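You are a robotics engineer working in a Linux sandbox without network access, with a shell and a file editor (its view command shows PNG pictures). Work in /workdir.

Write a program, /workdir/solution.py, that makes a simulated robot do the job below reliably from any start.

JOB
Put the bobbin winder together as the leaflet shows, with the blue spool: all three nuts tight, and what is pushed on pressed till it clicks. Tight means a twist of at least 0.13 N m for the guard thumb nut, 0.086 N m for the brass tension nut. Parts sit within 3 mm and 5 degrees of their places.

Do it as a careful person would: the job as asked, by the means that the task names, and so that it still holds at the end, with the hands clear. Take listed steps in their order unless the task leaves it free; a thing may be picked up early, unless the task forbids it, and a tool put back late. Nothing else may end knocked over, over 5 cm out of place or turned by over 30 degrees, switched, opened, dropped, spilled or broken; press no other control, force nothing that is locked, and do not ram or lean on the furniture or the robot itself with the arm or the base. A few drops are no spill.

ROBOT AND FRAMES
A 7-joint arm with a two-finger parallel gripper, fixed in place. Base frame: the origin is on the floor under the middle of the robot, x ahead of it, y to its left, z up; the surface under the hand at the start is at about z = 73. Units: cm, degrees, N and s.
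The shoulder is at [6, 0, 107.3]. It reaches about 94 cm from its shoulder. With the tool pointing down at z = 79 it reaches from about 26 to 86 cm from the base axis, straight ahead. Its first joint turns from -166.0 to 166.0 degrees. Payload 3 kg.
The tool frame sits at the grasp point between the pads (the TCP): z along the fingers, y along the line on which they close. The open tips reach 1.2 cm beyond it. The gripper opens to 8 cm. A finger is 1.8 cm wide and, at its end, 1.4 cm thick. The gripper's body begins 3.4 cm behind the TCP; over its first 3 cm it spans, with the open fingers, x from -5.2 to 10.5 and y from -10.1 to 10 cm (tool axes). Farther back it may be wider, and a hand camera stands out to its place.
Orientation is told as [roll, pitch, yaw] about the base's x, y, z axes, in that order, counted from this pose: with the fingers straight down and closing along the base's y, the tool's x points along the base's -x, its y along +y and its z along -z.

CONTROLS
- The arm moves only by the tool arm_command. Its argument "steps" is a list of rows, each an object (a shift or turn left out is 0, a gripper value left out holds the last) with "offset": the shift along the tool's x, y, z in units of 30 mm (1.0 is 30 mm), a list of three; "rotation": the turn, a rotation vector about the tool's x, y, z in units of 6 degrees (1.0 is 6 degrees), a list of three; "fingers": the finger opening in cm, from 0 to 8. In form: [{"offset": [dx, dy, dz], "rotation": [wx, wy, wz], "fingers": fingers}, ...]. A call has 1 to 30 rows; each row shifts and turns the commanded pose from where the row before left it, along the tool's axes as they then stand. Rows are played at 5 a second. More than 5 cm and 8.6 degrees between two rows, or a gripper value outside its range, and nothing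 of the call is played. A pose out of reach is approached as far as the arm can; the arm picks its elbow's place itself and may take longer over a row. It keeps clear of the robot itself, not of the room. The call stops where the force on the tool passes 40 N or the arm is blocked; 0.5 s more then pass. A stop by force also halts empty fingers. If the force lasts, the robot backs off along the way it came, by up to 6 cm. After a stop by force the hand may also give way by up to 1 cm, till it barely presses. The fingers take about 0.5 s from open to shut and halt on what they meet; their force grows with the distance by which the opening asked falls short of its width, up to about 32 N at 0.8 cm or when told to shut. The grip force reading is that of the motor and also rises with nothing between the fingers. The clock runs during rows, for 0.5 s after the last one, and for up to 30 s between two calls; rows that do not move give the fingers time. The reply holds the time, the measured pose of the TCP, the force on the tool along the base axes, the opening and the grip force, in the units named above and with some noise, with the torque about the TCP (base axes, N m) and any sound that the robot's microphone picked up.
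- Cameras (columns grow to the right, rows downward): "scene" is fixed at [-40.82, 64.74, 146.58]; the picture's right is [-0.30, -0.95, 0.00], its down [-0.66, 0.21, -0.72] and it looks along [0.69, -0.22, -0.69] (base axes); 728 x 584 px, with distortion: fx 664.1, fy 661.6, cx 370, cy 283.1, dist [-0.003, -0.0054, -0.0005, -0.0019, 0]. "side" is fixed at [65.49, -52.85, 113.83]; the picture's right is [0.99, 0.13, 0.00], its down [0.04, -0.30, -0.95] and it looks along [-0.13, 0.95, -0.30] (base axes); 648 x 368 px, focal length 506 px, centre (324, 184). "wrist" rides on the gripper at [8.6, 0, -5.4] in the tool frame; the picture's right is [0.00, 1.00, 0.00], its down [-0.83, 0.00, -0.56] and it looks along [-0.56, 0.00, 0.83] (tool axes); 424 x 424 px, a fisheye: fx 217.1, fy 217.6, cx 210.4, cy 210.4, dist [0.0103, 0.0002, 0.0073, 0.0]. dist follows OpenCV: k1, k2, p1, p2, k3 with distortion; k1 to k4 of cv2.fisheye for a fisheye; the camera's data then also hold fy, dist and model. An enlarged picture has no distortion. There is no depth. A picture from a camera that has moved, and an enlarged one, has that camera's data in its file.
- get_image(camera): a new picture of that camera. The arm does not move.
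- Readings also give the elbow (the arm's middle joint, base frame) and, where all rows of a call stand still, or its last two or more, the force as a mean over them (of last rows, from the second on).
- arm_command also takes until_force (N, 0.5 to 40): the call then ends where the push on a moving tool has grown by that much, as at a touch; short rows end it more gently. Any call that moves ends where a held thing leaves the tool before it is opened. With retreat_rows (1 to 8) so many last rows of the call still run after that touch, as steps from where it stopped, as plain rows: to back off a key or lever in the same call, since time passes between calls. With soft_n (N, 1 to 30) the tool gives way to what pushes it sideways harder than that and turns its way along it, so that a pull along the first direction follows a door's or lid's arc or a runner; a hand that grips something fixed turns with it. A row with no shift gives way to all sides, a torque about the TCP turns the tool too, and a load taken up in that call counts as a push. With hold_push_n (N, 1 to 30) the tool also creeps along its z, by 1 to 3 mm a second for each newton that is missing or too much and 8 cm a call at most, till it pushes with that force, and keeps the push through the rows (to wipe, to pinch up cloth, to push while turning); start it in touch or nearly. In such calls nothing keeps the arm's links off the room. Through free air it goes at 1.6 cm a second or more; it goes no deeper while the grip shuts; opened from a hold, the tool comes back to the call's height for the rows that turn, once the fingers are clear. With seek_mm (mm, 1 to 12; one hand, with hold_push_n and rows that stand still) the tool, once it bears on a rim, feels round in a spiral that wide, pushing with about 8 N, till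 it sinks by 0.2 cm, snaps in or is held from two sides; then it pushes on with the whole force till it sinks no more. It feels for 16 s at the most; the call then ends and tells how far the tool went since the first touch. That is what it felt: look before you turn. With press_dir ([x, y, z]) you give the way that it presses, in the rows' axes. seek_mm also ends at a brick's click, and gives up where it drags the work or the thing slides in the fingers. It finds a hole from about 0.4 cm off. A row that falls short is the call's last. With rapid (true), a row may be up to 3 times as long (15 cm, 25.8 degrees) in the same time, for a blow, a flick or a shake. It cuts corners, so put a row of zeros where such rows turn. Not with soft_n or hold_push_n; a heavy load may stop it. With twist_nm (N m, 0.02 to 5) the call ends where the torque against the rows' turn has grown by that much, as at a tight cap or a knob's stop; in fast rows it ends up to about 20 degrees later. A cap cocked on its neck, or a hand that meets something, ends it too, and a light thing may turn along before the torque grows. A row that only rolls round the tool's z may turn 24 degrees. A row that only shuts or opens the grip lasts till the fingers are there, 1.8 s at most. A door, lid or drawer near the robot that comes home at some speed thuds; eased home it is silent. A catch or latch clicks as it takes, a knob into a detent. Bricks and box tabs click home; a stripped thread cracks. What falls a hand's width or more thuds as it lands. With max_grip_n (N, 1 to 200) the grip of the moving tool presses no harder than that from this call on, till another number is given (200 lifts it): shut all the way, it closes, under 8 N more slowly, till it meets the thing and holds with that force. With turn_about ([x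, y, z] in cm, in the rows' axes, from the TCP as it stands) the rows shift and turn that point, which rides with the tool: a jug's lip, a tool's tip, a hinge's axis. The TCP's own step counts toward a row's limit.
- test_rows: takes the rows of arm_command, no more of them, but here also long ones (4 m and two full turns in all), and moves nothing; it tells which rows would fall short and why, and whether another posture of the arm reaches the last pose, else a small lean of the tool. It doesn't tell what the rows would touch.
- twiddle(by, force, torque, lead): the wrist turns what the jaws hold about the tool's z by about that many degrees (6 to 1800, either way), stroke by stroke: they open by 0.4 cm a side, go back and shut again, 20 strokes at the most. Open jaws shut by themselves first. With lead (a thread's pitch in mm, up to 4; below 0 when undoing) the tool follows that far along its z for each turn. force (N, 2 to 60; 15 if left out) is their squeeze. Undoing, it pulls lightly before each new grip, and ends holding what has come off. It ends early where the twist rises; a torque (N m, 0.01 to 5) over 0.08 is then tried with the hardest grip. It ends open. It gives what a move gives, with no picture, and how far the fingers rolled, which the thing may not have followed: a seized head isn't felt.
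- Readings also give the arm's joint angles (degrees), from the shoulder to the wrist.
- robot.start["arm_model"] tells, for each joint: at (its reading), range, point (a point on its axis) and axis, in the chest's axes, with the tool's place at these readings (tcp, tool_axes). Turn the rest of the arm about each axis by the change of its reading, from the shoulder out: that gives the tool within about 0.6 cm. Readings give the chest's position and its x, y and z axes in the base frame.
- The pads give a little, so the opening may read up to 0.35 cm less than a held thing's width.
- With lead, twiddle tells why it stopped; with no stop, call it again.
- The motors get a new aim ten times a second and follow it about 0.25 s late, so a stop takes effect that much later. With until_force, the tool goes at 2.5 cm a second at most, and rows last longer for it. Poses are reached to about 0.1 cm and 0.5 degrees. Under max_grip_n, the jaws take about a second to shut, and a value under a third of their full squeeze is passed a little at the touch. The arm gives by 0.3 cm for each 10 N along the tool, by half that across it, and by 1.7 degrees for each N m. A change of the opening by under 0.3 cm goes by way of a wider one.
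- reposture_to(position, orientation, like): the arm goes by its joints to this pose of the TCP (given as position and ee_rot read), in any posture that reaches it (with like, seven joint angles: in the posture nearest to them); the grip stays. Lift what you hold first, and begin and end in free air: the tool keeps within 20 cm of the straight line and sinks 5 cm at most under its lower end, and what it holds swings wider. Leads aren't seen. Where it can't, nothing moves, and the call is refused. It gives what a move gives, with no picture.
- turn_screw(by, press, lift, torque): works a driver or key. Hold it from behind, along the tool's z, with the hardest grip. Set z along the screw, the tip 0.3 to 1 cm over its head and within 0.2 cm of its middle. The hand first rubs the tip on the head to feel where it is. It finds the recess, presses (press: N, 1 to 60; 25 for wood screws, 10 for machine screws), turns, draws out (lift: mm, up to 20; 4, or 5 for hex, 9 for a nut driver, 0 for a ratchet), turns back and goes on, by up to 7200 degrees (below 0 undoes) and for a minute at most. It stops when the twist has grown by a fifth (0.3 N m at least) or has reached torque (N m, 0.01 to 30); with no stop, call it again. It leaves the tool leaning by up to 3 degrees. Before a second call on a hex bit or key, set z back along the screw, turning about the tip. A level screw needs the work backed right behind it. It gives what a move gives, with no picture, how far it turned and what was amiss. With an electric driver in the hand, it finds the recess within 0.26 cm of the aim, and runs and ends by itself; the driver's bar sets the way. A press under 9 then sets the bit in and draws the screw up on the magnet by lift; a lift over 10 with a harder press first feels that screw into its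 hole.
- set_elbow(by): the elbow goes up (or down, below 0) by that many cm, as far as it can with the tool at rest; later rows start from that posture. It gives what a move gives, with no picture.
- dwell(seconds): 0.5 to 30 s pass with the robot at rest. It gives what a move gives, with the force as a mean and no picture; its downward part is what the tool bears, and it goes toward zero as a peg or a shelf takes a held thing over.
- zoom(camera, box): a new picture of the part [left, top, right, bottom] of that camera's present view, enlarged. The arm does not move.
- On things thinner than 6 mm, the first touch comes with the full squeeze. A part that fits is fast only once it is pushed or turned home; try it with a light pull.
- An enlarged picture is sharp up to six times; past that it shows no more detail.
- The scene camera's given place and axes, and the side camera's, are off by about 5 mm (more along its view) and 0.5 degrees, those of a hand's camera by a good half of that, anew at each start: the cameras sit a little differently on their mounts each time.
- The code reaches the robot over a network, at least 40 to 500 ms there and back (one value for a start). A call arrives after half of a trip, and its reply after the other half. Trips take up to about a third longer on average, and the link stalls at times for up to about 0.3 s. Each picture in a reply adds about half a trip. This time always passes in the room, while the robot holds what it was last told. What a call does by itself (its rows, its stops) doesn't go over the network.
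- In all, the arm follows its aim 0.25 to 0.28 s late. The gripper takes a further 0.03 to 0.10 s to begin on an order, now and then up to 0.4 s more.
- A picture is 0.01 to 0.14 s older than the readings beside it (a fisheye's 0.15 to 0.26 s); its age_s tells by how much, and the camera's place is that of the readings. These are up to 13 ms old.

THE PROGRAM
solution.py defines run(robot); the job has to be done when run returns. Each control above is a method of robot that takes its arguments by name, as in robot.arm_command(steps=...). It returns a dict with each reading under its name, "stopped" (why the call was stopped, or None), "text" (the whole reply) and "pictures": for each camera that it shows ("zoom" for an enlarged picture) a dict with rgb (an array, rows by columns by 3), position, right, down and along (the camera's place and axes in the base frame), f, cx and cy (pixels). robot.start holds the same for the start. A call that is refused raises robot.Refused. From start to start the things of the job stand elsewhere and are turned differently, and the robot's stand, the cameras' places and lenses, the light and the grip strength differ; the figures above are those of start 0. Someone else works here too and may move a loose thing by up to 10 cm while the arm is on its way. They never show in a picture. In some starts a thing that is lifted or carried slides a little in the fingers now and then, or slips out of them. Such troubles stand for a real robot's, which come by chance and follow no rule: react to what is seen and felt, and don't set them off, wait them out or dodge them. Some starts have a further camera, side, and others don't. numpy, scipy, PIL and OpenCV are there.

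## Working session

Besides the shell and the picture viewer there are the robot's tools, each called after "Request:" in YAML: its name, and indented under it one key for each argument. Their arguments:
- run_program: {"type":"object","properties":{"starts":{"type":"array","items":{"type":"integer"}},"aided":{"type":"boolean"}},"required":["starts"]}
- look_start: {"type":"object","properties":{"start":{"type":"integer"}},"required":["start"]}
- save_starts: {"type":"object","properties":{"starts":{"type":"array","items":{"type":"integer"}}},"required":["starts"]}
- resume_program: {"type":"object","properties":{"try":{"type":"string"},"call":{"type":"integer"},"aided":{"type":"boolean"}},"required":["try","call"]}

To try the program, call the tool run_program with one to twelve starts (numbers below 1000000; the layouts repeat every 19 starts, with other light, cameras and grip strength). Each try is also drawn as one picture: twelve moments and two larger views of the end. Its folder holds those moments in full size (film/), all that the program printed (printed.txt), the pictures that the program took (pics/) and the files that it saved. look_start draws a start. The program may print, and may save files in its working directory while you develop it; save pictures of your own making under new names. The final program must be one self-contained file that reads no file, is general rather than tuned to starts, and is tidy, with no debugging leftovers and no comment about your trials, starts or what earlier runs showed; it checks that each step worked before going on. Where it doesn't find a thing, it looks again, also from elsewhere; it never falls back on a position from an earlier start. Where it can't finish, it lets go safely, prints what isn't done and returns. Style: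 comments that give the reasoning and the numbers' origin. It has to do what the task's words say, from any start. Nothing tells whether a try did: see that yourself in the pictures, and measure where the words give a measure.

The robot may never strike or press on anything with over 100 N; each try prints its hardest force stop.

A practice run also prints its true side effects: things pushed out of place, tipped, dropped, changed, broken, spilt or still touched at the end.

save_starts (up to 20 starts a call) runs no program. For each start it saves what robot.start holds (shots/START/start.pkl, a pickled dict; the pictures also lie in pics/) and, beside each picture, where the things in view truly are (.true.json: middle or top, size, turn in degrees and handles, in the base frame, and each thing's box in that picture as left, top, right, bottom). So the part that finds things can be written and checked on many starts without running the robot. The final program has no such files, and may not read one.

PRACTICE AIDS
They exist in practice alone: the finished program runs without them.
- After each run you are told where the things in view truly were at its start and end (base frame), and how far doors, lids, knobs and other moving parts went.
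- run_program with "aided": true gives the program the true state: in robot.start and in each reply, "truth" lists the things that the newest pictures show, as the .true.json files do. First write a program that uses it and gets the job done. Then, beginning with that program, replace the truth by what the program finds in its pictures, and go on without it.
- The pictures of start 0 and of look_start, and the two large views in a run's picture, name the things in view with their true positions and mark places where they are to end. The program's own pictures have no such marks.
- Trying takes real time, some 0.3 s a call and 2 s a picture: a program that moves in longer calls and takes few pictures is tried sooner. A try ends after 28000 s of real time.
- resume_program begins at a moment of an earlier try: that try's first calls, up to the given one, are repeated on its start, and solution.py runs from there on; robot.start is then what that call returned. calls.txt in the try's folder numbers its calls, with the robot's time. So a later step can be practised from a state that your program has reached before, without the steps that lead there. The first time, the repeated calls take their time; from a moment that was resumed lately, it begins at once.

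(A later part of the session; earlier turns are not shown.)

```bash
cd /workdir; cat src/e_arm.py src/f_room.py src/g_search.py
```

```text
# ----------------------------------------------------------------------------------------------
# Moving the arm.
# ----------------------------------------------------------------------------------------------

ROW_SHIFT, ROW_TURN = 4.5, 8.0      # a little under the 5 cm and 8.6 degrees that a row may have
ROWS_A_CALL = 30
# Joint 7 ends at -209 and 119 degrees and reads about azimuth - yaw, so the hand's yaw counted
# from the arm's direction (its twist) can run from -119 to 209. Near the ends the arm swings its elbow aside.
TWIST_RANGE = (-105.0, 195.0)


class Stuck(Exception):
    """An attempt didn't work; the message says why."""


class NoRoom(Stuck):
    """The hand can't go where it was meant to, and hasn't moved."""


class Missing(Stuck):
    """A part has been sought everywhere in vain, so there is no point in another attempt."""


def hand_pose(p, yaw, lean=0.0):
    """The tool pointing down at a yaw; `lean` swings the fingers away from the camera's side."""
    return Pose(p, turn(Z * yaw) @ TOOL_DOWN @ turn(-Y * lean))


def posture(tool):
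    """The arm's stretch from shoulder to wrist and the hand's twist at a pose, with the elbow up.
    The lengths are those in robot.start['arm_model']: upper arm 32.7, forearm 39.3 with its axis 12 degrees off,
    then 8.8 out to joint 7's axis and 20.7 along it to the TCP."""
    hub = tool.p - 20.7 * tool.axis - SHOULDER
    forearm, side = unit(hub), unit(cross(Z, hub))
    for _ in range(3):
        out = unit(forearm - (forearm @ tool.axis) * tool.axis)
        wrist = hub - 8.8 * out
        stretch = norm(wrist)
        droop = np.degrees(np.arccos(np.clip((stretch ** 2 + 39.3 ** 2 - 32.7 ** 2) / (2 * stretch * 39.3), -1, 1)))
        forearm = turn((droop + 12.1) * side) @ wrist / stretch
    return stretch, wrap(bearing(-out @ tool.R), np.mean(TWIST_RANGE))


def twist_and_tilt(tool):
    """A tool's orientation as its turn about itself and the rotation vector of its tilt, both from the arm's direction."""
    R = turn(-Z * azimuth(tool.p)) @ tool.R
    tilt = swing(-Z, R[:, 2])
    return wrap(bearing(-(tilt.T @ R)[:, 0]), posture(tool)[1]), turn_vector(tilt)


def within_reach(tool, spare=0.0):
    """A quick guess at whether the arm reaches a pose with some cm to spare; test_rows has the last word."""
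    return 27.0 < posture(tool)[0] < 32.7 + 39.3 - spare


def easy_twist(tool):
    return TWIST_RANGE[0] <= posture(tool)[1] <= TWIST_RANGE[1]


def between(a, b, share):
    return Pose(a.p + share * (b.p - a.p), turn(share * turn_vector(b.R @ a.R.T)) @ a.R)


def straight(a, b, step=ROW_SHIFT):
    """Poses along the straight way from a to b, without a."""
    count = int(max(norm(b.p - a.p) / step, norm(turn_vector(b.R @ a.R.T)) / ROW_TURN)) + 1
    return [between(a, b, s) for s in np.arange(1, count + 1) / count]


def arc(a, b):
    """Poses from a to b round the robot, turning the hand the way that joint 7 allows."""
    ends = [np.array([azimuth(t.p), radius(t.p), t.p[2], twist, *tilt])
            for t in (a, b) for twist, tilt in [twist_and_tilt(t)]]
    ends[1][0] = wrap(ends[1][0], ends[0][0])

    def at(s):
        direction, r, z, twist, *tilt = ends[0] + s * (ends[1] - ends[0])
        return Pose(flat(SHOULDER) + r * heading(direction) + z * Z,
                    turn(Z * direction) @ turn(tilt) @ turn(Z * twist) @ TOOL_DOWN)

    probes = [at(s) for s in np.linspace(0, 1, 13)]
    longest = max(max(norm(v.p - u.p) / ROW_SHIFT, norm(turn_vector(v.R @ u.R.T)) / ROW_TURN)
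                  for u, v in zip(probes, probes[1:]))
    count = int(12 * longest) + 1
    return [at(s) for s in np.arange(1, count + 1) / count]


def rows_along(start, poses):
    return [{'offset': (before.local(after.p) / 3).round(6).tolist(),
             'rotation': (turn_vector(before.R.T @ after.R) / 6).round(6).tolist()}
            for before, after in zip([start, *poses], poses)]


def tool_pose(reading):
    return Pose(reading['position'],
                Rotation.from_euler('xyz', reading['ee_rot'], degrees=True).as_matrix() @ TOOL_DOWN)


class Arm:
    """The robot's controls in terms of poses, with the newest readings."""

    def __init__(self, robot):
        self.robot, self.reading = robot, robot.start
        self.aim = self.tool            # the pose from which the next row counts, as far as it can be told
        self.lens = Lens(robot.start['pictures']['wrist'], self.tool)
        self.clicked = False

    @property
    def tool(self):
        return tool_pose(self.reading)

    @property
    def gap(self):
        return self.reading['finger_gap']

    def command(self, rows, **options):
        """Plays rows. Returns why they were stopped, or None."""
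        self.reading = self.robot.arm_command(steps=rows, **options)
        heard = ' '.join(line for line in self.reading['text'].splitlines() if 'heard' in line)
        self.clicked = (self.clicked or 'snap' in heard or 'click' in heard) and 'pop' not in heard
        self.aim = self.tool
        return self.reading['stopped']

    def follow(self, poses, fingers=None, rest=0, fingers_from=0, **options):
        """Moves through the poses and stands still for `rest` rows; the fingers move at the row
        `fingers_from`. Returns why it stopped, or None."""
        poses = [*poses, *[poses[-1] if poses else self.aim] * rest]
        for first in range(0, len(poses), ROWS_A_CALL):
            part = poses[first:first + ROWS_A_CALL]
            rows = rows_along(self.aim, part)
            if fingers is not None and first <= fingers_from < first + len(rows):
                rows[fingers_from - first]['fingers'] = float(np.clip(fingers, 0, 8))
            if self.command(rows, **options):
                break
            # The arm scatters by about 0.5 mm round its aim at each move, so only half of a small miss is real.
            if norm(self.tool.p - part[-1].p) < 0.25 and not {'soft_n', 'hold_push_n'} & set(options):
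                self.aim = between(part[-1], self.tool, 0.5)
        return self.reading['stopped']

    def line(self, goal, step=ROW_SHIFT, **options):
        return self.follow(straight(self.aim, goal, step), **options)

    def roll(self, by, **options):
        """Rolls the tool about itself, clockwise as seen from behind, in rows of up to 24 degrees."""
        count = int(abs(by) / 23.9) + 1
        return self.command([{'rotation': [0.0, 0.0, float(by) / count / 6]}] * count, **options)

    def raise_elbow(self):
        """An elbow that has swung aside stays there, and the forearm then comes near the leaflet."""
        hub = self.tool((0, 0, -20.7)) - SHOULDER
        if abs((np.array(self.reading['elbow']) - SHOULDER) @ unit(cross(Z, hub))) > 9.0:
            with contextlib.suppress(self.robot.Refused):
                self.reading = self.robot.set_elbow(by=20)
                self.aim = self.tool

    def reaches(self, poses):
        """Whether the robot itself finds a way through the poses; a few long rows stand for them."""
        few = poses[::-1][::len(poses) // ROWS_A_CALL + 1][::-1]
        try:
            return 'every row is in reach' in self.robot.test_rows(steps=rows_along(self.aim, few))['text']
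        except self.robot.Refused:      # too long to be tested
            return True

    def look(self, point, half):
        """An enlarged wrist picture that shows `half` cm round a point."""
        box = self.lens.box((self.tool * self.lens.mount).local(point), half)
        return View(self.robot.zoom(camera='wrist', box=box)['pictures']['zoom'], self.lens, self.gap)

    def viewpoint(self, point, yaw, lean, distance, off_axis=0.0):
        """The tool's pose at which the camera sees a point `off_axis` degrees above its picture's middle."""
        camera = hand_pose((0, 0, 0), yaw, lean) * self.lens.mount
        return hand_pose(point - camera(distance * turn(X * off_axis) @ Z), yaw, lean)


# ----------------------------------------------------------------------------------------------
# What stands where, and whether the hand has room.
# ----------------------------------------------------------------------------------------------

def box_skin(xs, ys, zs, spacing):
    """Points on the faces of a box."""
    ticks = [np.linspace(a, b, int(np.ceil(abs(b - a) / spacing)) + 1) for a, b in (xs, ys, zs)]
    grid = np.stack(np.meshgrid(*ticks, indexing='ij'), -1)
    skin = np.ones(grid.shape[:3], bool)
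    skin[1:-1, 1:-1, 1:-1] = False
    return grid[skin]


def hand_skin():
    """Points on the hand behind the fingers, in the tool's frame, as the side camera shows it."""
    palm = box_skin((-1.9, 1.9), (-10.2, 10.2), (-10.8, -3.5), 0.7)
    palm[:, 0] *= np.interp(palm[:, 2], (-10.8, -3.5), (2.7 / 1.9, 1.0))
    corners = np.array([(9.6, -5.0), (10.9, -7.0), (8.8, -8.5), (7.5, -6.6), (9.6, -5.0), (8.8, -8.5), (2.7, -9.2)])
    camera = [(x, y, z) for a, b in zip(corners, corners[1:]) for x, z in np.linspace(a, b, 6) for y in (-1.4, 0, 1.4)]
    wrist = [circle(0, 0, z, 5.0, 1.5)[0] for z in np.arange(-11, -26, -2.0)]
    return np.vstack([palm, camera, box_skin((-5.2, -2.9), (-2, 2), (-8.3, -4.5), 0.9),
                      box_skin((-2.5, 2.5), (-8.8, 10.7), (-14.5, -10.8), 1.9), *wrist])


HAND = hand_skin()


@functools.cache
def finger_skin(gap):
    """Points on the fingers at an opening; what touches reaches the task's 1.2 cm beyond the TCP."""
    return np.vstack([box_skin((-min(a, 0.9), min(a, 0.9)), (y - b, y + b), (z0, TIP if z1 > 0 else z1), 0.45)
                      for _, y, z0, z1, a, b in finger_shape(gap).boxes])


@functools.cache
def assembly(mounted, above):
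    """One shape, in the body's frame, for what its fittings and some mounted things have above a height."""
    pieces, boxes = [BODY_TOP.pieces], [BODY_TOP.boxes]
    for thing in mounted:
        x, y, z = thing.pose.p
        pieces.append(thing.shape.pieces + (x, y, z, z, 0, 0))
        boxes.append(thing.shape.boxes + (x, y, z, z, 0, 0))
    solids = [[(x, y, max(z0, above), z1, a, b) for x, y, z0, z1, a, b in np.vstack(rows) if z1 > above + 0.05]
              for rows in (pieces, boxes)]
    return Shape(*solids, BODY_TOP.holes)


class Room:
    """What is known of the table and all that stands on it."""

    def __init__(self):
        self.level = TABLE
        self.table = self.leaflet = self.body = None
        self.boards = []
        self.loose = [Thing(step.kind) for step in STEPS] + [Thing(KINDS['green spool'])]
        self.mounted = []               # things whose poses count from the body's

    def solids(self, skip=()):
        """The shapes and poses of all that is known, but for the things (or the shape BODY) in `skip`."""
        solids = [(LEAFLET, self.leaflet), (BODY, self.body), *zip(BOARDS, self.boards)]
        return ([(shape, pose) for shape, pose in solids if pose is not None and shape not in skip]
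                + [(thing.shape, self.body * thing.pose) for thing in self.mounted if thing not in skip]
                + [(thing.shape, thing.pose) for thing in self.loose if not thing.lost and thing not in skip])

    def fix(self, thing, step):
        """Counts a loose part as mounted at a step's seat."""
        self.loose.remove(thing)
        thing.pose = Pose(step.seat.p, self.body.R.T @ thing.pose.R)
        self.mounted.append(thing)

    def base(self, step):
        """The mounted part on which a step's part goes, if any."""
        return next((thing for thing in self.mounted if thing.kind.name == step.on), None)

    def winder(self):
        """The body's fittings and the parts on them as one shape."""
        return assembly(tuple(self.mounted), 0.0)

    def decks(self):
        """The winder's level faces, the body's and the guard's: (pose of its middle, half sizes, what stands on it)."""
        faces = [(Pose(), BODY_SIZE)] + [(thing.pose * Pose(Z * GUARD.top), GUARD.boxes[0, 4:])
                                         for thing in self.mounted if thing.shape is GUARD]
        return [(self.body * face, size, assembly(tuple(self.mounted), face.p[2])) for face, size in faces]

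    @property
    def ceiling(self):
        """The height of the highest thing on the body."""
        return self.level + BODY_HEIGHT + max([BODY.top] + [thing.pose.p[2] + thing.shape.top for thing in self.mounted])

    def ground(self, points):
        """The height of the table, the board or the winder under points."""
        height = self.level + BOARD_HEIGHT * np.any([within(board, BOARD_SIZE, points) for board in self.boards], 0)
        for deck, size, _ in self.decks():
            height = np.where(within(deck, size, points, -0.3), deck.p[2], height)     # its edges are rounded
        return height

    def on_table(self, points, margin):
        middle = self.table * Pose(Y * TABLE_BACK / 2)
        return within(middle, np.add(TABLE_SIZE, (0, TABLE_BACK / 2)), points, -margin)

    def under_leaflet(self, points):
        """Which points lie over the leaflet's foot, a sheet that reaches back from its lower edge."""
        return within(self.leaflet * LEAFLET_LEAN.inverse() * Pose((0, 12, 0)), (21.5, 12.0), points)

    def perches(self, kind=None):
        """The places on the boards that take a kind of part, or any: pegs for flat rings, sockets for spigots."""
        pegs = [self.boards[0] * Pose((*peg, PEG_SHOULDER)) for peg in PEGS]
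        sockets = [board * Pose((*socket, SOCKET_FLOOR)) for board, socket in zip(self.boards, SOCKETS)]
        return pegs * (kind is None or kind.shape in (DISC, FELT)) + sockets * (kind is None or kind.shape in SPIGOTS)

    def pins(self, kind):
        """The poses of a kind of part that has fallen onto its pin, or was left on it."""
        steps = STEPS[len(self.mounted):][:1]
        return [self.body * step.seat.shifted(Z * z) for step in steps if step.kind is kind for z in (0.0, 0.6)]

    def vacant(self, points, thing):
        """Whether the ground under points is level, on the table and free of all but one thing."""
        ground = self.ground(np.vstack([points + 0.4 * by for by in (X, -X, Y, -Y)]))
        floor = flat(points) + Z * ground[0]
        return (np.ptp(ground) == 0 and ground[0] < self.level + 1.0 and within(self.table, TABLE_SIZE, floor, -2.5).all()
                and self.clearance(floor + 1.0 * Z, [thing], 1.0) > 0.95
                and all(np.linalg.norm(floor - other.middle, axis=1).min() > min(other.shape.size, 3.0) + 1.0
                        for other in self.loose if other is not thing and not other.lost))

    def clearance(self, points, skip=(), enough=3.0):
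        """How near points come to anything, up to `enough`."""
        nearest = min(enough, points[:, 2].min() - self.level)
        low, high = points.min(0), points.max(0)
        for shape, pose in self.solids(skip):
            middle = pose(shape.middle)
            if norm(middle - np.clip(middle, low, high)) > shape.size + nearest:
                continue
            local = pose.local(points)
            near = (local[:, 2] < shape.top + nearest) & (np.hypot(local[:, 0], local[:, 1]) < shape.radius + nearest)
            if near.any():
                nearest = min(nearest, shape.distance(local[near]).min())
            if nearest < 0:
                break
        return nearest


# ----------------------------------------------------------------------------------------------
# Finding the table, the boards, the leaflet and the body.
# ----------------------------------------------------------------------------------------------

CELL = 0.3


def table_tint(views):
    """Wood is warmer than the floor, the leaflet and the body, and the table is the paler two thirds of it."""
    tint = np.vstack([tints(view.smooth[::6, ::6]).reshape(-1, 2) for view in views])
    split = tint[:, 0].mean()
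    for _ in range(10):
        split = (np.median(tint[tint[:, 0] > split, 0]) + np.median(tint[tint[:, 0] <= split, 0])) / 2
    wood = tint[tint[:, 0] > split]
    return np.median(wood[wood[:, 0] < np.percentile(wood[:, 0], 67)], axis=0)


class Plan:
    """The pictures laid out as a map, seen from above."""

    def __init__(self, views, middle, half):
        ticks = np.arange(-half, half + CELL / 2, CELL)
        self.views = views
        self.points = np.stack([*np.meshgrid(middle[0] + ticks, middle[1] + ticks), np.zeros((len(ticks),) * 2)], -1)

    def draw(self, layers, z, unseen):
        """The mean of one layer for each view, on the plane at height z; NaN in a layer counts as not seen."""
        total, count = np.zeros((2, *self.points.shape[:2]), np.float32)
        for view, layer in zip(self.views, layers):
            uv = view.project(self.points + Z * z).astype(np.float32)
            values = cv2.remap(layer, uv, None, cv2.INTER_LINEAR)
            seen = view.inside(uv) & ~np.isnan(values)
            total[seen] += values[seen]
            count += seen
        return np.where(count > 0, total / np.maximum(count, 1), np.float32(unseen))

    def rectangle(self, image, size, yaws, allowed=True, open_back=False):
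        """The place of the rectangle with these half sizes that stands out best from its surroundings.
        Its weakest side counts as much as all of them, so a long edge or a corner won't do."""
        count = len(image)
        a, b = (round(half / CELL) for half in size)
        strip = round(0.9 / CELL)
        best = -np.inf, None
        for yaw in yaws:
            matrix = cv2.getRotationMatrix2D(((count - 1) / 2,) * 2, float(yaw), 1)
            turned = cv2.warpAffine(image, matrix, (count, count), borderValue=0.5)
            sides = []
            for axis, half, box in ((1, a, (2 * strip + 1, 2 * b + 1)), (0, b, (2 * a + 1, 2 * strip + 1))):
                mean = cv2.blur(turned, box)
                sides += [np.roll(mean, -side * (half - strip), axis) - np.roll(mean, -side * (half + strip), axis)
                          for side in (-1, 1)]
            sides = sides[:3] if open_back else sides
            score = (sum(sides) / len(sides) + np.minimum.reduce(sides)) / 2
            score = cv2.warpAffine(score, matrix, (count, count), flags=cv2.WARP_INVERSE_MAP) * allowed
            cell = np.unravel_index(score.argmax(), score.shape)
            best = max(best, (score[cell], standing(self.points[cell], yaw)), key=lambda found: found[0])
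        return best[1]


def within(pose, size, points, margin=0.0):
    """Which points lie over a rectangle with these half sizes, grown by a margin."""
    return (np.abs(pose.local(points)[..., :2]) < np.add(size, margin)).all(-1)


def coolness(view):
    """1 for the floor, the leaflet and the body, whose warmth is 0.2 or more under the table's; 0 for wood."""
    return np.clip(view.tint[..., 0] / -0.2, 0, 1)


def find_furniture(room, views, facing):
    """Places the table, the boards and the leaflet; says whether the pictures bear them all out."""
    plan = Plan(views, flat(SHOULDER) + 55 * heading(facing), 80)
    cool = plan.draw(map(coolness, views), room.level, 0.5)
    room.table = plan.rectangle(1 - cool, TABLE_SIZE, facing - 90 + np.arange(-45, 45), open_back=True)
    on_table = within(room.table, TABLE_SIZE, plan.points, 10.0)

    foot = plan.rectangle(cool, (21.0, 1.2), room.table.yaw + np.arange(-45, 45, 1.5), on_table, open_back=True)
    room.leaflet = Pose(foot((0, -1.2, room.level)), foot.R) * LEAFLET_LEAN

    top = room.level + BOARD_HEIGHT
    warm = plan.draw([np.clip(view.tint[..., 0] / 0.12, 0, 1) for view in views], top, 0.5)
    side = room.table.local(plan.points)[..., 0]
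    room.boards = [plan.rectangle(warm, BOARD_SIZE, room.table.yaw + np.arange(-30, 30, 1.5), on_table & half)
                   .shifted(Z * top) for half in (side < 0, side > 0)]
    return fit_furniture(room, views, 0.7)


def fit_furniture(room, views, reach):
    room.leaflet = fit(views, LEAFLET, room.leaflet.shifted(Z * (room.level - room.leaflet.p[2])), RESTING, reach)
    room.boards = [fit(views, BOARD, board.shifted(Z * (room.level + BOARD_HEIGHT - board.p[2])), RESTING, reach)
                   for board in room.boards]
    return min(agreement(views, shape, pose)[0]
               for shape, pose in [(LEAFLET, room.leaflet), *((BOARD, board) for board in room.boards)]) > 0.3


def find_body(room, views, middle, half):
    """The body's pose near `middle`, or None. Its fittings tell which end is which."""
    plan = Plan(views, middle, half)
    top = room.level + BODY_HEIGHT
    allowed = within(room.table, TABLE_SIZE, plan.points) & ~room.under_leaflet(plan.points)
    case = plan.rectangle(plan.draw(map(coolness, views), top, 0.5), BODY_SIZE, np.arange(0, 180, 2), allowed)
    ends = [fit(views, BODY, case.shifted(Z * top).turned(Z * way), RESTING, 0.6) for way in (0, 180)]
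    winder = room.winder()
    ends = [fit(views, winder, end, RESTING, 0.3) for end in ends]
    marks = [agreement(views, winder, end)[0] for end in ends]
    return ends[int(np.argmax(marks))] if max(marks) > 0.35 else None
```

```bash
cd /workdir; cat src/j_scout.py src/k_hands.py
```

```text
# ----------------------------------------------------------------------------------------------
# Getting about and looking round.
# ----------------------------------------------------------------------------------------------

CARRY = 8.0         # the fingers and what they hold travel this far over the table, above any loose part
# Rounds over the table: the TCP's radius, height and lean, and the radius and half size of each picture.
# All are higher than the leaflet, which isn't known yet on the first round.
ROUNDS = [(58, 106, -15, [(46, 17), (75, 19)]), (66, 106, -28, [(52, 16), (78, 18)]), (50, 104, -10, [(40, 16), (68, 20)])]


class Scout:
    """Keeps the picture of the room up to date, and takes the hand through it."""

    def __init__(self, robot):
        self.arm, self.room = Arm(robot), Room()
        self.held = None                # a thing whose pose counts from the tool's
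        # The scene camera is aimed at the work, which tells where to start looking.
        scene = camera_pose(robot.start['pictures']['scene'])
        self.facing = azimuth(scene.p + scene.axis * (TABLE - scene.p[2]) / scene.axis[2])
        self.rounds = 0

    def bulk(self):
        """Points on all that moves with the tool, in its frame, with the fingers at any opening."""
        load = [self.held.pose(self.held.shape.corners)] if self.held else []
        return np.vstack([HAND, finger_skin(8.0), finger_skin(2.0), *load])

    def route(self, goal):
        """The legs of a way straight up, round the robot and straight down, no higher than needed; None if
        there is none. The arm lags by 0.25 s, so two still rows keep it from cutting a corner."""
        start, bulk, room = self.arm.aim, self.bulk(), self.room

        def free(pose):
            points = pose(bulk)
            return points[:, 2].min() > room.level + CARRY and room.clearance(points, enough=2.0) >= 1.5

        def lifted(pose, height, widest):
            inward = max(0.0, radius(pose.p) - widest) * heading(azimuth(pose.p))
            return pose.shifted(Z * max(0.0, height - pose.p[2]) - inward)

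        for widest, height in itertools.product((np.inf, 60.0), room.level + np.arange(CARRY + 1.5, 40, 2.5)):
            up, over = lifted(start, height, widest), lifted(goal, height, widest)
            # A load is drawn in first, so that it stays over ground where the hand can work.
            inner = lifted(up, height, max(68.0, radius(over.p)) if self.held else np.inf)
            across = arc(up, inner) + arc(inner, over)
            if all(within_reach(pose, -0.2) for pose in across) and all(map(free, [up, *across][::-1])):
                return straight(start, up) + [up] * 2, across + [over] * 2, straight(over, goal)
        return None

    def go(self, goal, fingers=None, rest=3):
        """Takes the hand to a pose. The fingers change their opening once they are up in free air."""
        legs = self.route(goal)
        if legs is None:
            raise Stuck('there is no free way for the hand')
        up, across, down = legs
        stopped = self.arm.follow(up + across + down, fingers, rest, len(up))
        if stopped or norm(self.arm.tool.p - goal.p) > 1.0:
            raise Stuck(f'the hand did not arrive ({stopped})')
        self.arm.raise_elbow()

    def look(self, point, half, skip=()):
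        view = self.arm.look(point, half)
        view.blockers = self.room.solids(skip)
        if self.held and self.held not in skip:
            view.blockers.append((self.held.shape, self.arm.tool * self.held.pose))
        return view

    def face(self, point, distance, twist=0.0, lean=0.0, off_axis=0.0, skip=()):
        """Takes the camera to where it sees a point, as near to the wished stance as the room allows."""
        changes = sorted(itertools.product((0, 25, -25, 55, -55, 90, -90, 135, 180), (0, 12, -12, 25, -25), (1, 1.3)),
                         key=lambda c: abs(c[0]) / 25 + abs(c[1]) / 12 + 5 * (c[2] - 1))
        bulk, around = self.bulk(), point + np.array([X, -X, Y, -Y]) * 0.8
        for blind in (False, True):
            for more_twist, more_lean, farther in changes:
                pose = self.arm.viewpoint(point, azimuth(point) + twist + more_twist, lean + more_lean,
                                          distance * farther, off_axis)
                eye = (pose * self.arm.lens.mount).p
                hidden = any(shape.hides(at.local(around), at.local(eye)).any() for shape, at in self.room.solids(skip))
                if (within_reach(pose, 1.5) and easy_twist(pose) and (blind or not hidden) and pose(bulk)[:, 2].min() > self.room.level + 12
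                        and self.room.clearance(pose(bulk)) > 2.0 and self.route(pose)):
                    return self.go(pose, None if self.held else 8.0, rest=4)
        raise NoRoom('there is no room to look')

    def sweep(self):
        """Overlapping pictures of the whole table, from other places each time."""
        r, z, lean, tiles = ROUNDS[self.rounds % len(ROUNDS)]
        directions = self.facing + np.arange(-64, 65, 16) + (0, 6, -6, 3)[self.rounds % 4]
        self.rounds += 1
        if abs(wrap(azimuth(self.arm.tool.p) - directions[-1])) < abs(wrap(azimuth(self.arm.tool.p) - directions[0])):
            directions = directions[::-1]
        views = []
        for direction in directions:
            self.go(hand_pose(flat(SHOULDER) + r * heading(direction) + z * Z, direction, lean), 8.0)
            views += [self.look(flat(SHOULDER) + at * heading(direction) + self.room.level * Z, half) for at, half in tiles]
        return views

    def survey(self):
        """Finds the furniture and the body, calibrates the camera on the body, then finds the parts."""
        room = self.room
        for _ in ROUNDS:
            room.leaflet, room.boards = None, []
            views = self.sweep()
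            self.arm.lens.wood = table_tint(views)
            if find_furniture(room, views, self.facing):
                room.body = find_body(room, views, room.table.p, 60)
                if room.body is not None:
                    break
        else:
            raise Stuck('the table with the winder is not to be seen')
        self.calibrate()
        fit_furniture(room, views, 0.4)
        self.identify(views, room.table.p, 66)

    def calibrate(self):
        """Looks at the body from all round. The camera's given place is off by more than a pin's play."""
        room, views = self.room, []
        for twist, lean, distance, off_axis in ((-90, 0, 25, 0), (0, -25, 27, 10), (0, 25, 30, 0), (0, 0, 27, 15),
                                                (90, 0, 25, 0), (180, 0, 25, 0)):
            self.face(room.body.p + Z, distance, twist, lean, off_axis, skip=[BODY])
            views += [self.look(room.body((x, 0, 1)), 6.5, [BODY]) for x in (-5, 5)]
        rough = calibrate(views, BODY, room.body, [0.6, 0.5, 0.5, 0.4, 0.3, 0.3, 0.2])
        room.body = calibrate(views, BODY_TOP, rough, [0.2, 0.1, 0.1, 0.05, 0.05])
        room.level = room.body.p[2] - BODY_HEIGHT
        log('CAL', room.body.p, room.body.yaw, agreement(views, BODY_TOP, room.body), self.arm.lens.error.p, turn_vector(self.arm.lens.error.R))

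    def identify(self, views, middle, half):
        """Has a close look at each patch in the views that nothing accounts for, and shares out the
        lost things among them."""
        room = self.room
        evidence = [Evidence(view, room) for view in views]
        lost = [thing for thing in room.loose if thing.lost]
        kinds = list(dict.fromkeys(thing.kind for thing in lost))
        finds, visited = [], []
        for _ in range(3):      # parts that touch make one patch, so what is left of it gets another look
            patches = [patch for patch in seeds(evidence, room, middle, half)
                       if all(norm(patch[0] - spot) > 1.2 for spot in visited)]
            while patches:
                spot, extent = patches.pop(int(np.argmin([norm(p[0] - self.arm.tool.p) for p in patches])))
                visited.append(spot)
                with contextlib.suppress(NoRoom):
                    self.face(spot, 22.0)
                TAG[0] = 'seed'
                close = Evidence(self.look(spot, np.clip(extent + 2.0, 3.5, 9.0)), room)
                for results in finds:
                    kind = max(results, key=lambda kind: results[kind][0])
                    close.cover(kind.shape, results[kind][1])
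                results = recognise([close, *evidence], room, kinds, spot)
                log('SEED', spot, round(extent, 1), [(k.name, round(float(m), 2), int(p.tilt)) for k, (m, p) in sorted(results.items(), key=lambda r: -r[1][0])[:3]])
                if results and max(mark for mark, _ in results.values()) > LIKELY:
                    finds.append(results)
                    kind = max(results, key=lambda kind: results[kind][0])
                    for item in evidence:
                        item.cover(kind.shape, results[kind][1])
        marks = np.array([[results.get(thing.kind, (0.0,))[0] for results in finds] for thing in lost])
        for row, column in zip(*linear_sum_assignment(marks.reshape(len(lost), -1), maximize=True)):
            thing = lost[row]
            if marks[row, column] > LIKELY:
                thing.seen(finds[column][thing.kind][1])

    def review(self, views, middle, half):
        """Gives up the known things that are gone from the views, and looks for the lost ones in them."""
        for thing in self.room.loose:
            if not thing.lost and norm(flat(thing.middle - middle)) < half:
                evidence = [Evidence(view, self.room, [thing]) for view in views if view.inside(view.project(thing.middle))]
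                mark = likeness(evidence, thing.kind, thing.pose)
                thing.lost = mark is not None and mark < 0.15
                log('REVIEW', thing.kind.name, mark)
        self.identify(views, middle, half)

    def find(self, kind):
        """The nearest loose part of a kind. For a lost one it looks where it last was, then on and behind
        the winder, then, if there is no other, everywhere."""
        room = self.room
        things = [thing for thing in room.loose if thing.kind is kind]
        looks = [(flat(thing.middle) + Z * room.level, 15.0, ((0, 0), (100, -20)))
                 for thing in things if thing.lost and thing.pose is not None]
        looks += [(room.body.p, 22.0, ((-80, -10), (45, -25), (170, -10)))] + [(None, 0, ())] * len(ROUNDS)
        for spot, half, stances in looks:
            if not (all if spot is None else any)(thing.lost for thing in things):
                break
            TAG[0] = 'find'
            if spot is None:
                self.review(self.sweep(), room.table.p, 66)
                continue
            views = []
            for twist, lean in stances:
                with contextlib.suppress(NoRoom):
                    self.face(spot, 34.0, twist, lean, skip=[BODY, *room.mounted])
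                    views.append(self.look(spot, half))
            self.review(views, spot, 1.2 * half)
        found = [thing for thing in things if not thing.lost]
        if not found:
            raise Missing(f'the {kind.name} is nowhere to be seen')
        return min(found, key=lambda thing: norm(thing.middle - room.body.p))

    def see_body(self, point):
        """Checks that the body still stands where it did, by a picture round a point on it."""
        room, winder = self.room, self.room.winder()
        parts = [BODY, *room.mounted]
        TAG[0] = 'body'
        view = self.look(point, 9.0, parts)
        pose = fit([view], winder, room.body, RESTING, 0.25)
        mark, count = agreement([view], winder, pose)
        log('BODY', pose.p - room.body.p, pose.yaw - room.body.yaw, mark, count)
        if count < 150:
            return
        if mark > 0.35:
            room.body = pose
            return
        for twists in ((0, 100), (-60, 170)):
            views = []
            for twist in twists:
                self.face(room.body.p, 38.0, twist, skip=parts)
                views.append(self.look(room.body.p, 22.0, parts))
            pose = find_body(room, views, room.body.p, 30)
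            if pose is not None:
                room.body = pose
                raise Stuck('the winder has been moved')
        raise Stuck('the winder is not to be seen')


# ----------------------------------------------------------------------------------------------
# Taking parts, and putting them down or in.
# ----------------------------------------------------------------------------------------------

SEEN = 0.45         # the agreement of a part that is where it is thought to be; bare wood gives about 0.15
GIVE = 0.03         # how far the arm gives for each newton along the tool, as the task says


def best_fit(views, shape, starts, freedom, reach):
    """(agreement with the newest view, pose) of the best fit from several starts; the first wins a near tie."""
    fits = [fit(views, shape, start, freedom, reach) for start in starts]
    marks = [agreement(views, shape, pose)[0] for pose in fits]
    best = fits[int(np.argmax(np.array(marks) + 0.03 * (np.arange(len(marks)) == 0)))]
    return agreement(views[-1:], shape, best)[0], best


class Hands(Scout):

    def ease(self, goal, step=1.0, force=6.0, **options):
        """A careful straight move through what should be free air."""
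        stopped = self.arm.line(goal, step, until_force=force, **options)
        if stopped and norm(self.arm.tool.p - goal.p) > 0.35 or self.dropped():
            raise Stuck(f'the hand did not get through ({stopped})')

    def dropped(self):
        return self.held is not None and self.arm.gap < 0.15

    def let_go(self, pushing=0.0):
        """Opens the fingers; the thing is loose from then on. Of a hard push all but 6 N is taken off
        first, so that the fingers don't spring down; taking off more might pull a snap out again."""
        arm, thing = self.arm, self.held
        thing.pose, self.held = arm.tool * thing.pose, None
        self.room.loose.append(thing)
        if pushing > 7.0:
            arm.line(arm.aim.shifted(Z * GIVE * (pushing - 6.0)))
        arm.follow([], max(arm.gap + 0.2, thing.width) + RELEASE, rest=2)

    def measure(self, thing, views):
        """Fits a loose part anew. One that stands flat has a known height, which sharpens the rest."""
        room, kind, pose = self.room, thing.kind, thing.pose
        footing = min([room.ground(pose.p), *(perch.p[2] for perch in room.perches(kind) if norm(perch.p - pose.p) < 0.5)],
                      key=lambda z: abs(z - pose.p[2]))
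        freedom = SETTLING if pose.tilt > 45 and at_rest(kind.shape, pose) else LEANING
        if pose.tilt < 2.5 and abs(footing - pose.p[2]) < 0.2:
            pose, freedom = standing(flat(pose.p) + Z * footing, pose.yaw), RESTING
            del views[:-1]
        mark, pose = best_fit(views, kind.shape, spins(kind, pose), freedom, 0.3)
        log('MEASURE', kind.name, desc(pose), 'moved', pose.p - thing.pose.p, mark)
        if mark < SEEN:
            del views[:-1]
            mark, pose = recognise([Evidence(views[0], room, [thing])], room, [kind], thing.middle).get(kind, (0.0, None))
            log('RECOGNISE', mark, pose and desc(pose))
            if mark < LIKELY:
                thing.lost = True
                raise Stuck(f'the {kind.name} is not where it was')
        thing.seen(pose)

    def pick(self, thing, move):
        """Comes down on a part in two stages, looking at each, since it may have been moved meanwhile."""
        arm, room, grip, views = self.arm, self.room, move.grip, []
        thing.pose = move.pose
        _, tool, opening = take(room, thing, grip)
        self.go(tool.shifted(Z * 10), opening, rest=4)
        for next_height, rest in ((4.5, 4), (1.5, 1)):
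            TAG[0] = 'pick'
            views.append(self.look(thing.middle, thing.shape.size + 1.0, [thing]))
            self.measure(thing, views)
            taken = take(room, thing, grip)
            if taken is None or norm(taken[1].p - tool.p) > 1.5 or norm(turn_vector(taken[1].R @ tool.R.T)) > 15:
                raise Stuck(f'the {thing.kind.name} lies otherwise than it seemed to')
            _, tool, opening = taken
            arm.line(tool.shifted(Z * (arm.aim.p[2] - tool.p[2])), fingers=opening)
            self.ease(tool.shifted(Z * next_height), 1.5, rest=rest)
        self.ease(tool, 0.5, rest=1)
        if pad_cover(thing, grip, tool) < 0.36:     # a thin part on the ground: feel for the ground
            if arm.line(tool.shifted(-Z * 0.35), 0.05, until_force=2.0):
                arm.line(arm.aim.shifted(Z * 0.08))
        before = arm.tool
        arm.follow([], 0.0, rest=2)
        width = bare_grip(thing, grip)[1]
        log('GRIP', thing.kind.name, arm.gap, width, arm.reading['grip_force'], 'miss', before.p - tool.p, arm.tool.p - before.p)
        # The pads give by up to 0.35 cm, and a skewed part turns between them.
        if not (0.15 if grip.skew else max(0.15, width - 0.55)) < arm.gap < width + 0.3:
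            arm.follow([], opening, rest=2)
            thing.lost = True
            raise Stuck(f'the fingers missed the {thing.kind.name}')
        thing.pose, thing.width = gripped(thing, grip, before), width
        room.loose.remove(thing)
        self.held = thing
        self.ease(arm.aim.shifted(Z * 3.0), force=15.0)

    def see_hold(self):
        """Measures how the part sits in the fingers. It may have slid along itself or swung between the pads."""
        arm, thing = self.arm, self.held
        shape, prior = thing.shape, arm.tool * thing.pose
        TAG[0] = 'hold'
        view = self.look(prior(shape.middle), shape.size + 0.6, [thing])
        line, pivot = arm.tool.R[:, 1], prior(Z * thing.kind.pivot)
        starts = spins(thing.kind, prior)
        starts += [prior.shifted(-Z * by) for by in (0.3, 0.6, 1.0, -0.3)]
        starts += [prior.turned(line * by, pivot) for by in (-20, -10, 10, 20)]
        mark, pose = best_fit([view], shape, starts, FREE, 0.2)
        hold = arm.tool.inverse() * pose
        log('HOLD', thing.kind.name, hold(shape.middle) - thing.pose(shape.middle), turn_vector(swing(thing.pose.axis, hold.axis)), mark)
        if mark < SEEN:
            raise Stuck(f'the {thing.kind.name} is not in the fingers as it should be')
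        # One picture tells distance and tilt only about as well as they were known before.
        middle, ray = pose(shape.middle), unit(pose(shape.middle) - view.camera.p)
        farther, tipped = (middle - prior(shape.middle)) @ ray, turn_vector(swing(prior.axis, pose.axis))
        if abs(farther) < 0.3 and norm(tipped) < 4.0:
            pose = pose.turned(-tipped / 2, middle).shifted(-ray * farther / 2)
        thing.pose = arm.tool.inverse() * pose

    def placing(self, place, above):
        """The yaw of the best way to put the held part at a place that the arm reaches `above` it too."""
        for yaw, tool in placings(self.room, self.held, self.held.pose, place):
            legs = self.route(tool.shifted(Z * above))
            if legs and self.arm.reaches([*sum(legs, []), tool]):
                return yaw
        raise Stuck(f'the {self.held.kind.name} cannot be brought to its place as it is held')

    def tool_for(self, place, yaw):
        return place.turned(self.held, yaw) * self.held.pose.inverse()

    def line_up(self, place):
        """Brings the held part to just over its pin or hole. Both are measured from one stance, so what
        is left of the camera's error cancels. Returns the part's pose when home."""
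        arm, room, thing = self.arm, self.room, self.held
        # The camera looks past the part's edge at about 50 degrees.
        low = place.depth + 1.0 + 0.8 * min(thing.shape.radius, 2.5)
        high = max(low, room.ceiling + 1.5 - thing.shape.lowest(place.pose))
        yaw = self.placing(place, high)
        self.go(self.tool_for(place, yaw).shifted(Z * high), rest=4)
        shape, guide = place.guide
        if shape is not SOCKET:
            before = room.body
            self.see_body(place.pose.p)
            place.pose, guide = (room.body * before.inverse() * pose for pose in (place.pose, guide))
        self.ease(self.tool_for(place, yaw).shifted(Z * low), 1.5, rest=4)

        TAG[0] = 'guide'
        view = self.look(place.pose(Z * (place.depth - 0.5)), 7.0 if thing.kind.symmetry == 1 else 2.5, [BODY])
        view.blockers = [blocker for blocker in view.blockers if blocker[0] is not shape]
        seen = fit([view], shape, guide, (0.3, 0.3, 1e-4, 1e-3, 1e-3, 1e-3), 0.4 if shape is SOCKET else 0.15)
        mark, count = agreement([view], shape, seen)
        log('GUIDE', seen.p - guide.p, mark, count)
        if count >= 20 and mark > 0.3:
            place.pose = place.pose.shifted(seen.p - guide.p)
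        place.guide = shape, guide
        self.see_hold()
        # The part's turn about itself is only known now, and a swung part needs the hand elsewhere.
        tools = dict(placings(room, thing, thing.pose, place))
        yaw = min(tools, key=lambda yaw: norm(turn_vector(tools[yaw].R @ arm.tool.R.T)), default=None)
        if yaw is None or norm(turn_vector(tools[yaw].R @ arm.tool.R.T)) > 25:
            raise Stuck(f'the {thing.kind.name} sits otherwise in the fingers than it should')
        home = place.turned(thing, yaw)
        arm.line(tools[yaw].shifted(home.axis * low))
        for above in (1.0, 0.4, 0.3, 0.2):      # each move scatters anew, so a poor one is made again
            goal = tools[yaw].shifted(home.axis * (place.depth + above))
            self.ease(goal, rest=2)
            if above < 1.0 and norm(flat(arm.tool.p - goal.p)) < 0.08:
                break
        log('MISS', (arm.tool * thing.pose).p - home(Z * (place.depth + 0.3)))
        return home

    def height(self, home):
        """How far the held part is from home, by the arm's readings."""
        return home.local((self.arm.tool * self.held.pose).p)[2]

    def push(self, home, force, rows=8, **options):
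        self.arm.follow([], rest=rows, hold_push_n=force, press_dir=(-home.axis @ self.arm.tool.R).round(4).tolist(), **options)
        log('PUSH', force, self.held and self.height(home))
        if self.dropped():
            raise Stuck(f'the {self.held.kind.name} slipped out')

    def enter(self, home, depth, end):
        """Slides the held part down to `end` above home, giving way sideways so that the chamfer guides it.
        Says whether it is past the chamfer, which is 0.25 cm long at most."""
        arm = self.arm

        def slide():
            goal = arm.aim.shifted(home.axis * (end - self.height(home)))
            arm.line(goal, 0.1 if depth < 2 else 0.2, until_force=3.0, soft_n=2.0)
            log('SLIDE', self.height(home))
            return self.height(home) < depth - 0.3

        if slide():
            return True
        self.push(home, 4.0, soft_n=2.0)
        if self.height(home) > depth - 0.3:
            self.push(home, 4.0, 2, seek_mm=3.0)
        return self.height(home) < depth - 0.3 and (self.height(home) < end + 1.0 or slide())

    def thread(self, place, end):
        """Gets the held part onto its pin or into its hole; returns its pose when home."""
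        for tries_left in (2, 1, 0):
            try:
                home = self.line_up(place)
                if self.enter(home, place.depth, end):
                    return home
                self.ease(self.arm.aim.shifted(Z * 2.0), force=15.0)
                raise Stuck(f'the {self.held.kind.name} does not go in')
            except Stuck as why:
                log('THREAD', why)
                if not tries_left or self.dropped():
                    raise

    def set_down(self, place, rough):
        """Puts the held part where the hand can take it anew."""
        arm, thing = self.arm, self.held
        if place.depth:     # let go above the ridge that would snap it in
            home = self.thread(place, 0.45)
            self.let_go()
            thing.pose = Pose(home(Z * 0.1), swing(thing.pose.axis, Z) @ thing.pose.R)
        else:
            yaw = self.placing(place, 3.0)
            self.go(self.tool_for(place, yaw).shifted(Z * 3.0), rest=4)
            if not rough:
                with contextlib.suppress(Stuck):
                    self.see_hold()
            self.lower(self.tool_for(place, yaw))
            if not rough:
                thing.pose = standing(flat(thing.pose.p) + Z * place.pose.p[2], thing.pose.yaw)
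        self.ease(arm.aim.shifted(Z * 4.0), 1.5)

    def lower(self, tool):
        """Goes down to where the held part should touch the ground, on till it does, and lets go."""
        arm, thing = self.arm, self.held
        arm.line(tool.shifted(Z * (arm.aim.p[2] - tool.p[2])))
        if not arm.line(tool.shifted(Z * 0.5), 0.5, until_force=2.5):
            arm.line(tool.shifted(-Z * 1.0), 0.1, until_force=2.5)
        self.let_go()
        thing.lost = False

    def nudge(self, thing):
        """Slides a part that no grip reaches out of its corner."""
        for start, end in nudges(self.room, thing):
            legs = self.route(start.shifted(Z * 8))
            if legs and self.arm.reaches([*sum(legs, []), start, end]):
                log('NOTE nudge', thing.kind.name, desc(thing.pose), 'from', desc(start), 'by', end.p - start.p)
                self.go(start.shifted(Z * 8), 0.0)
                self.ease(start, 0.7, 4.0)
                self.arm.line(end, 0.4, until_force=5.0)
                self.arm.line(self.arm.aim.shifted(unit(start.p - end.p) * 0.3))
                thing.pose, thing.lost = thing.pose.shifted(end.p - start.p), True
                return self.ease(self.arm.aim.shifted(Z * 5.0), 1.5)

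    def put_aside(self):
        """Frees the hand of a part that could not be fitted, on the nearest open spot."""
        arm, room, thing = self.arm, self.room, self.held
        with supposing(thing, arm.tool * thing.pose):
            places = nearer_rests(room, thing)
        for place in places:
            with contextlib.suppress(Stuck):
                self.set_down(place, True)
            if self.held is None or self.dropped():
                break
        if self.held:
            self.let_go()
        thing.lost = True
```

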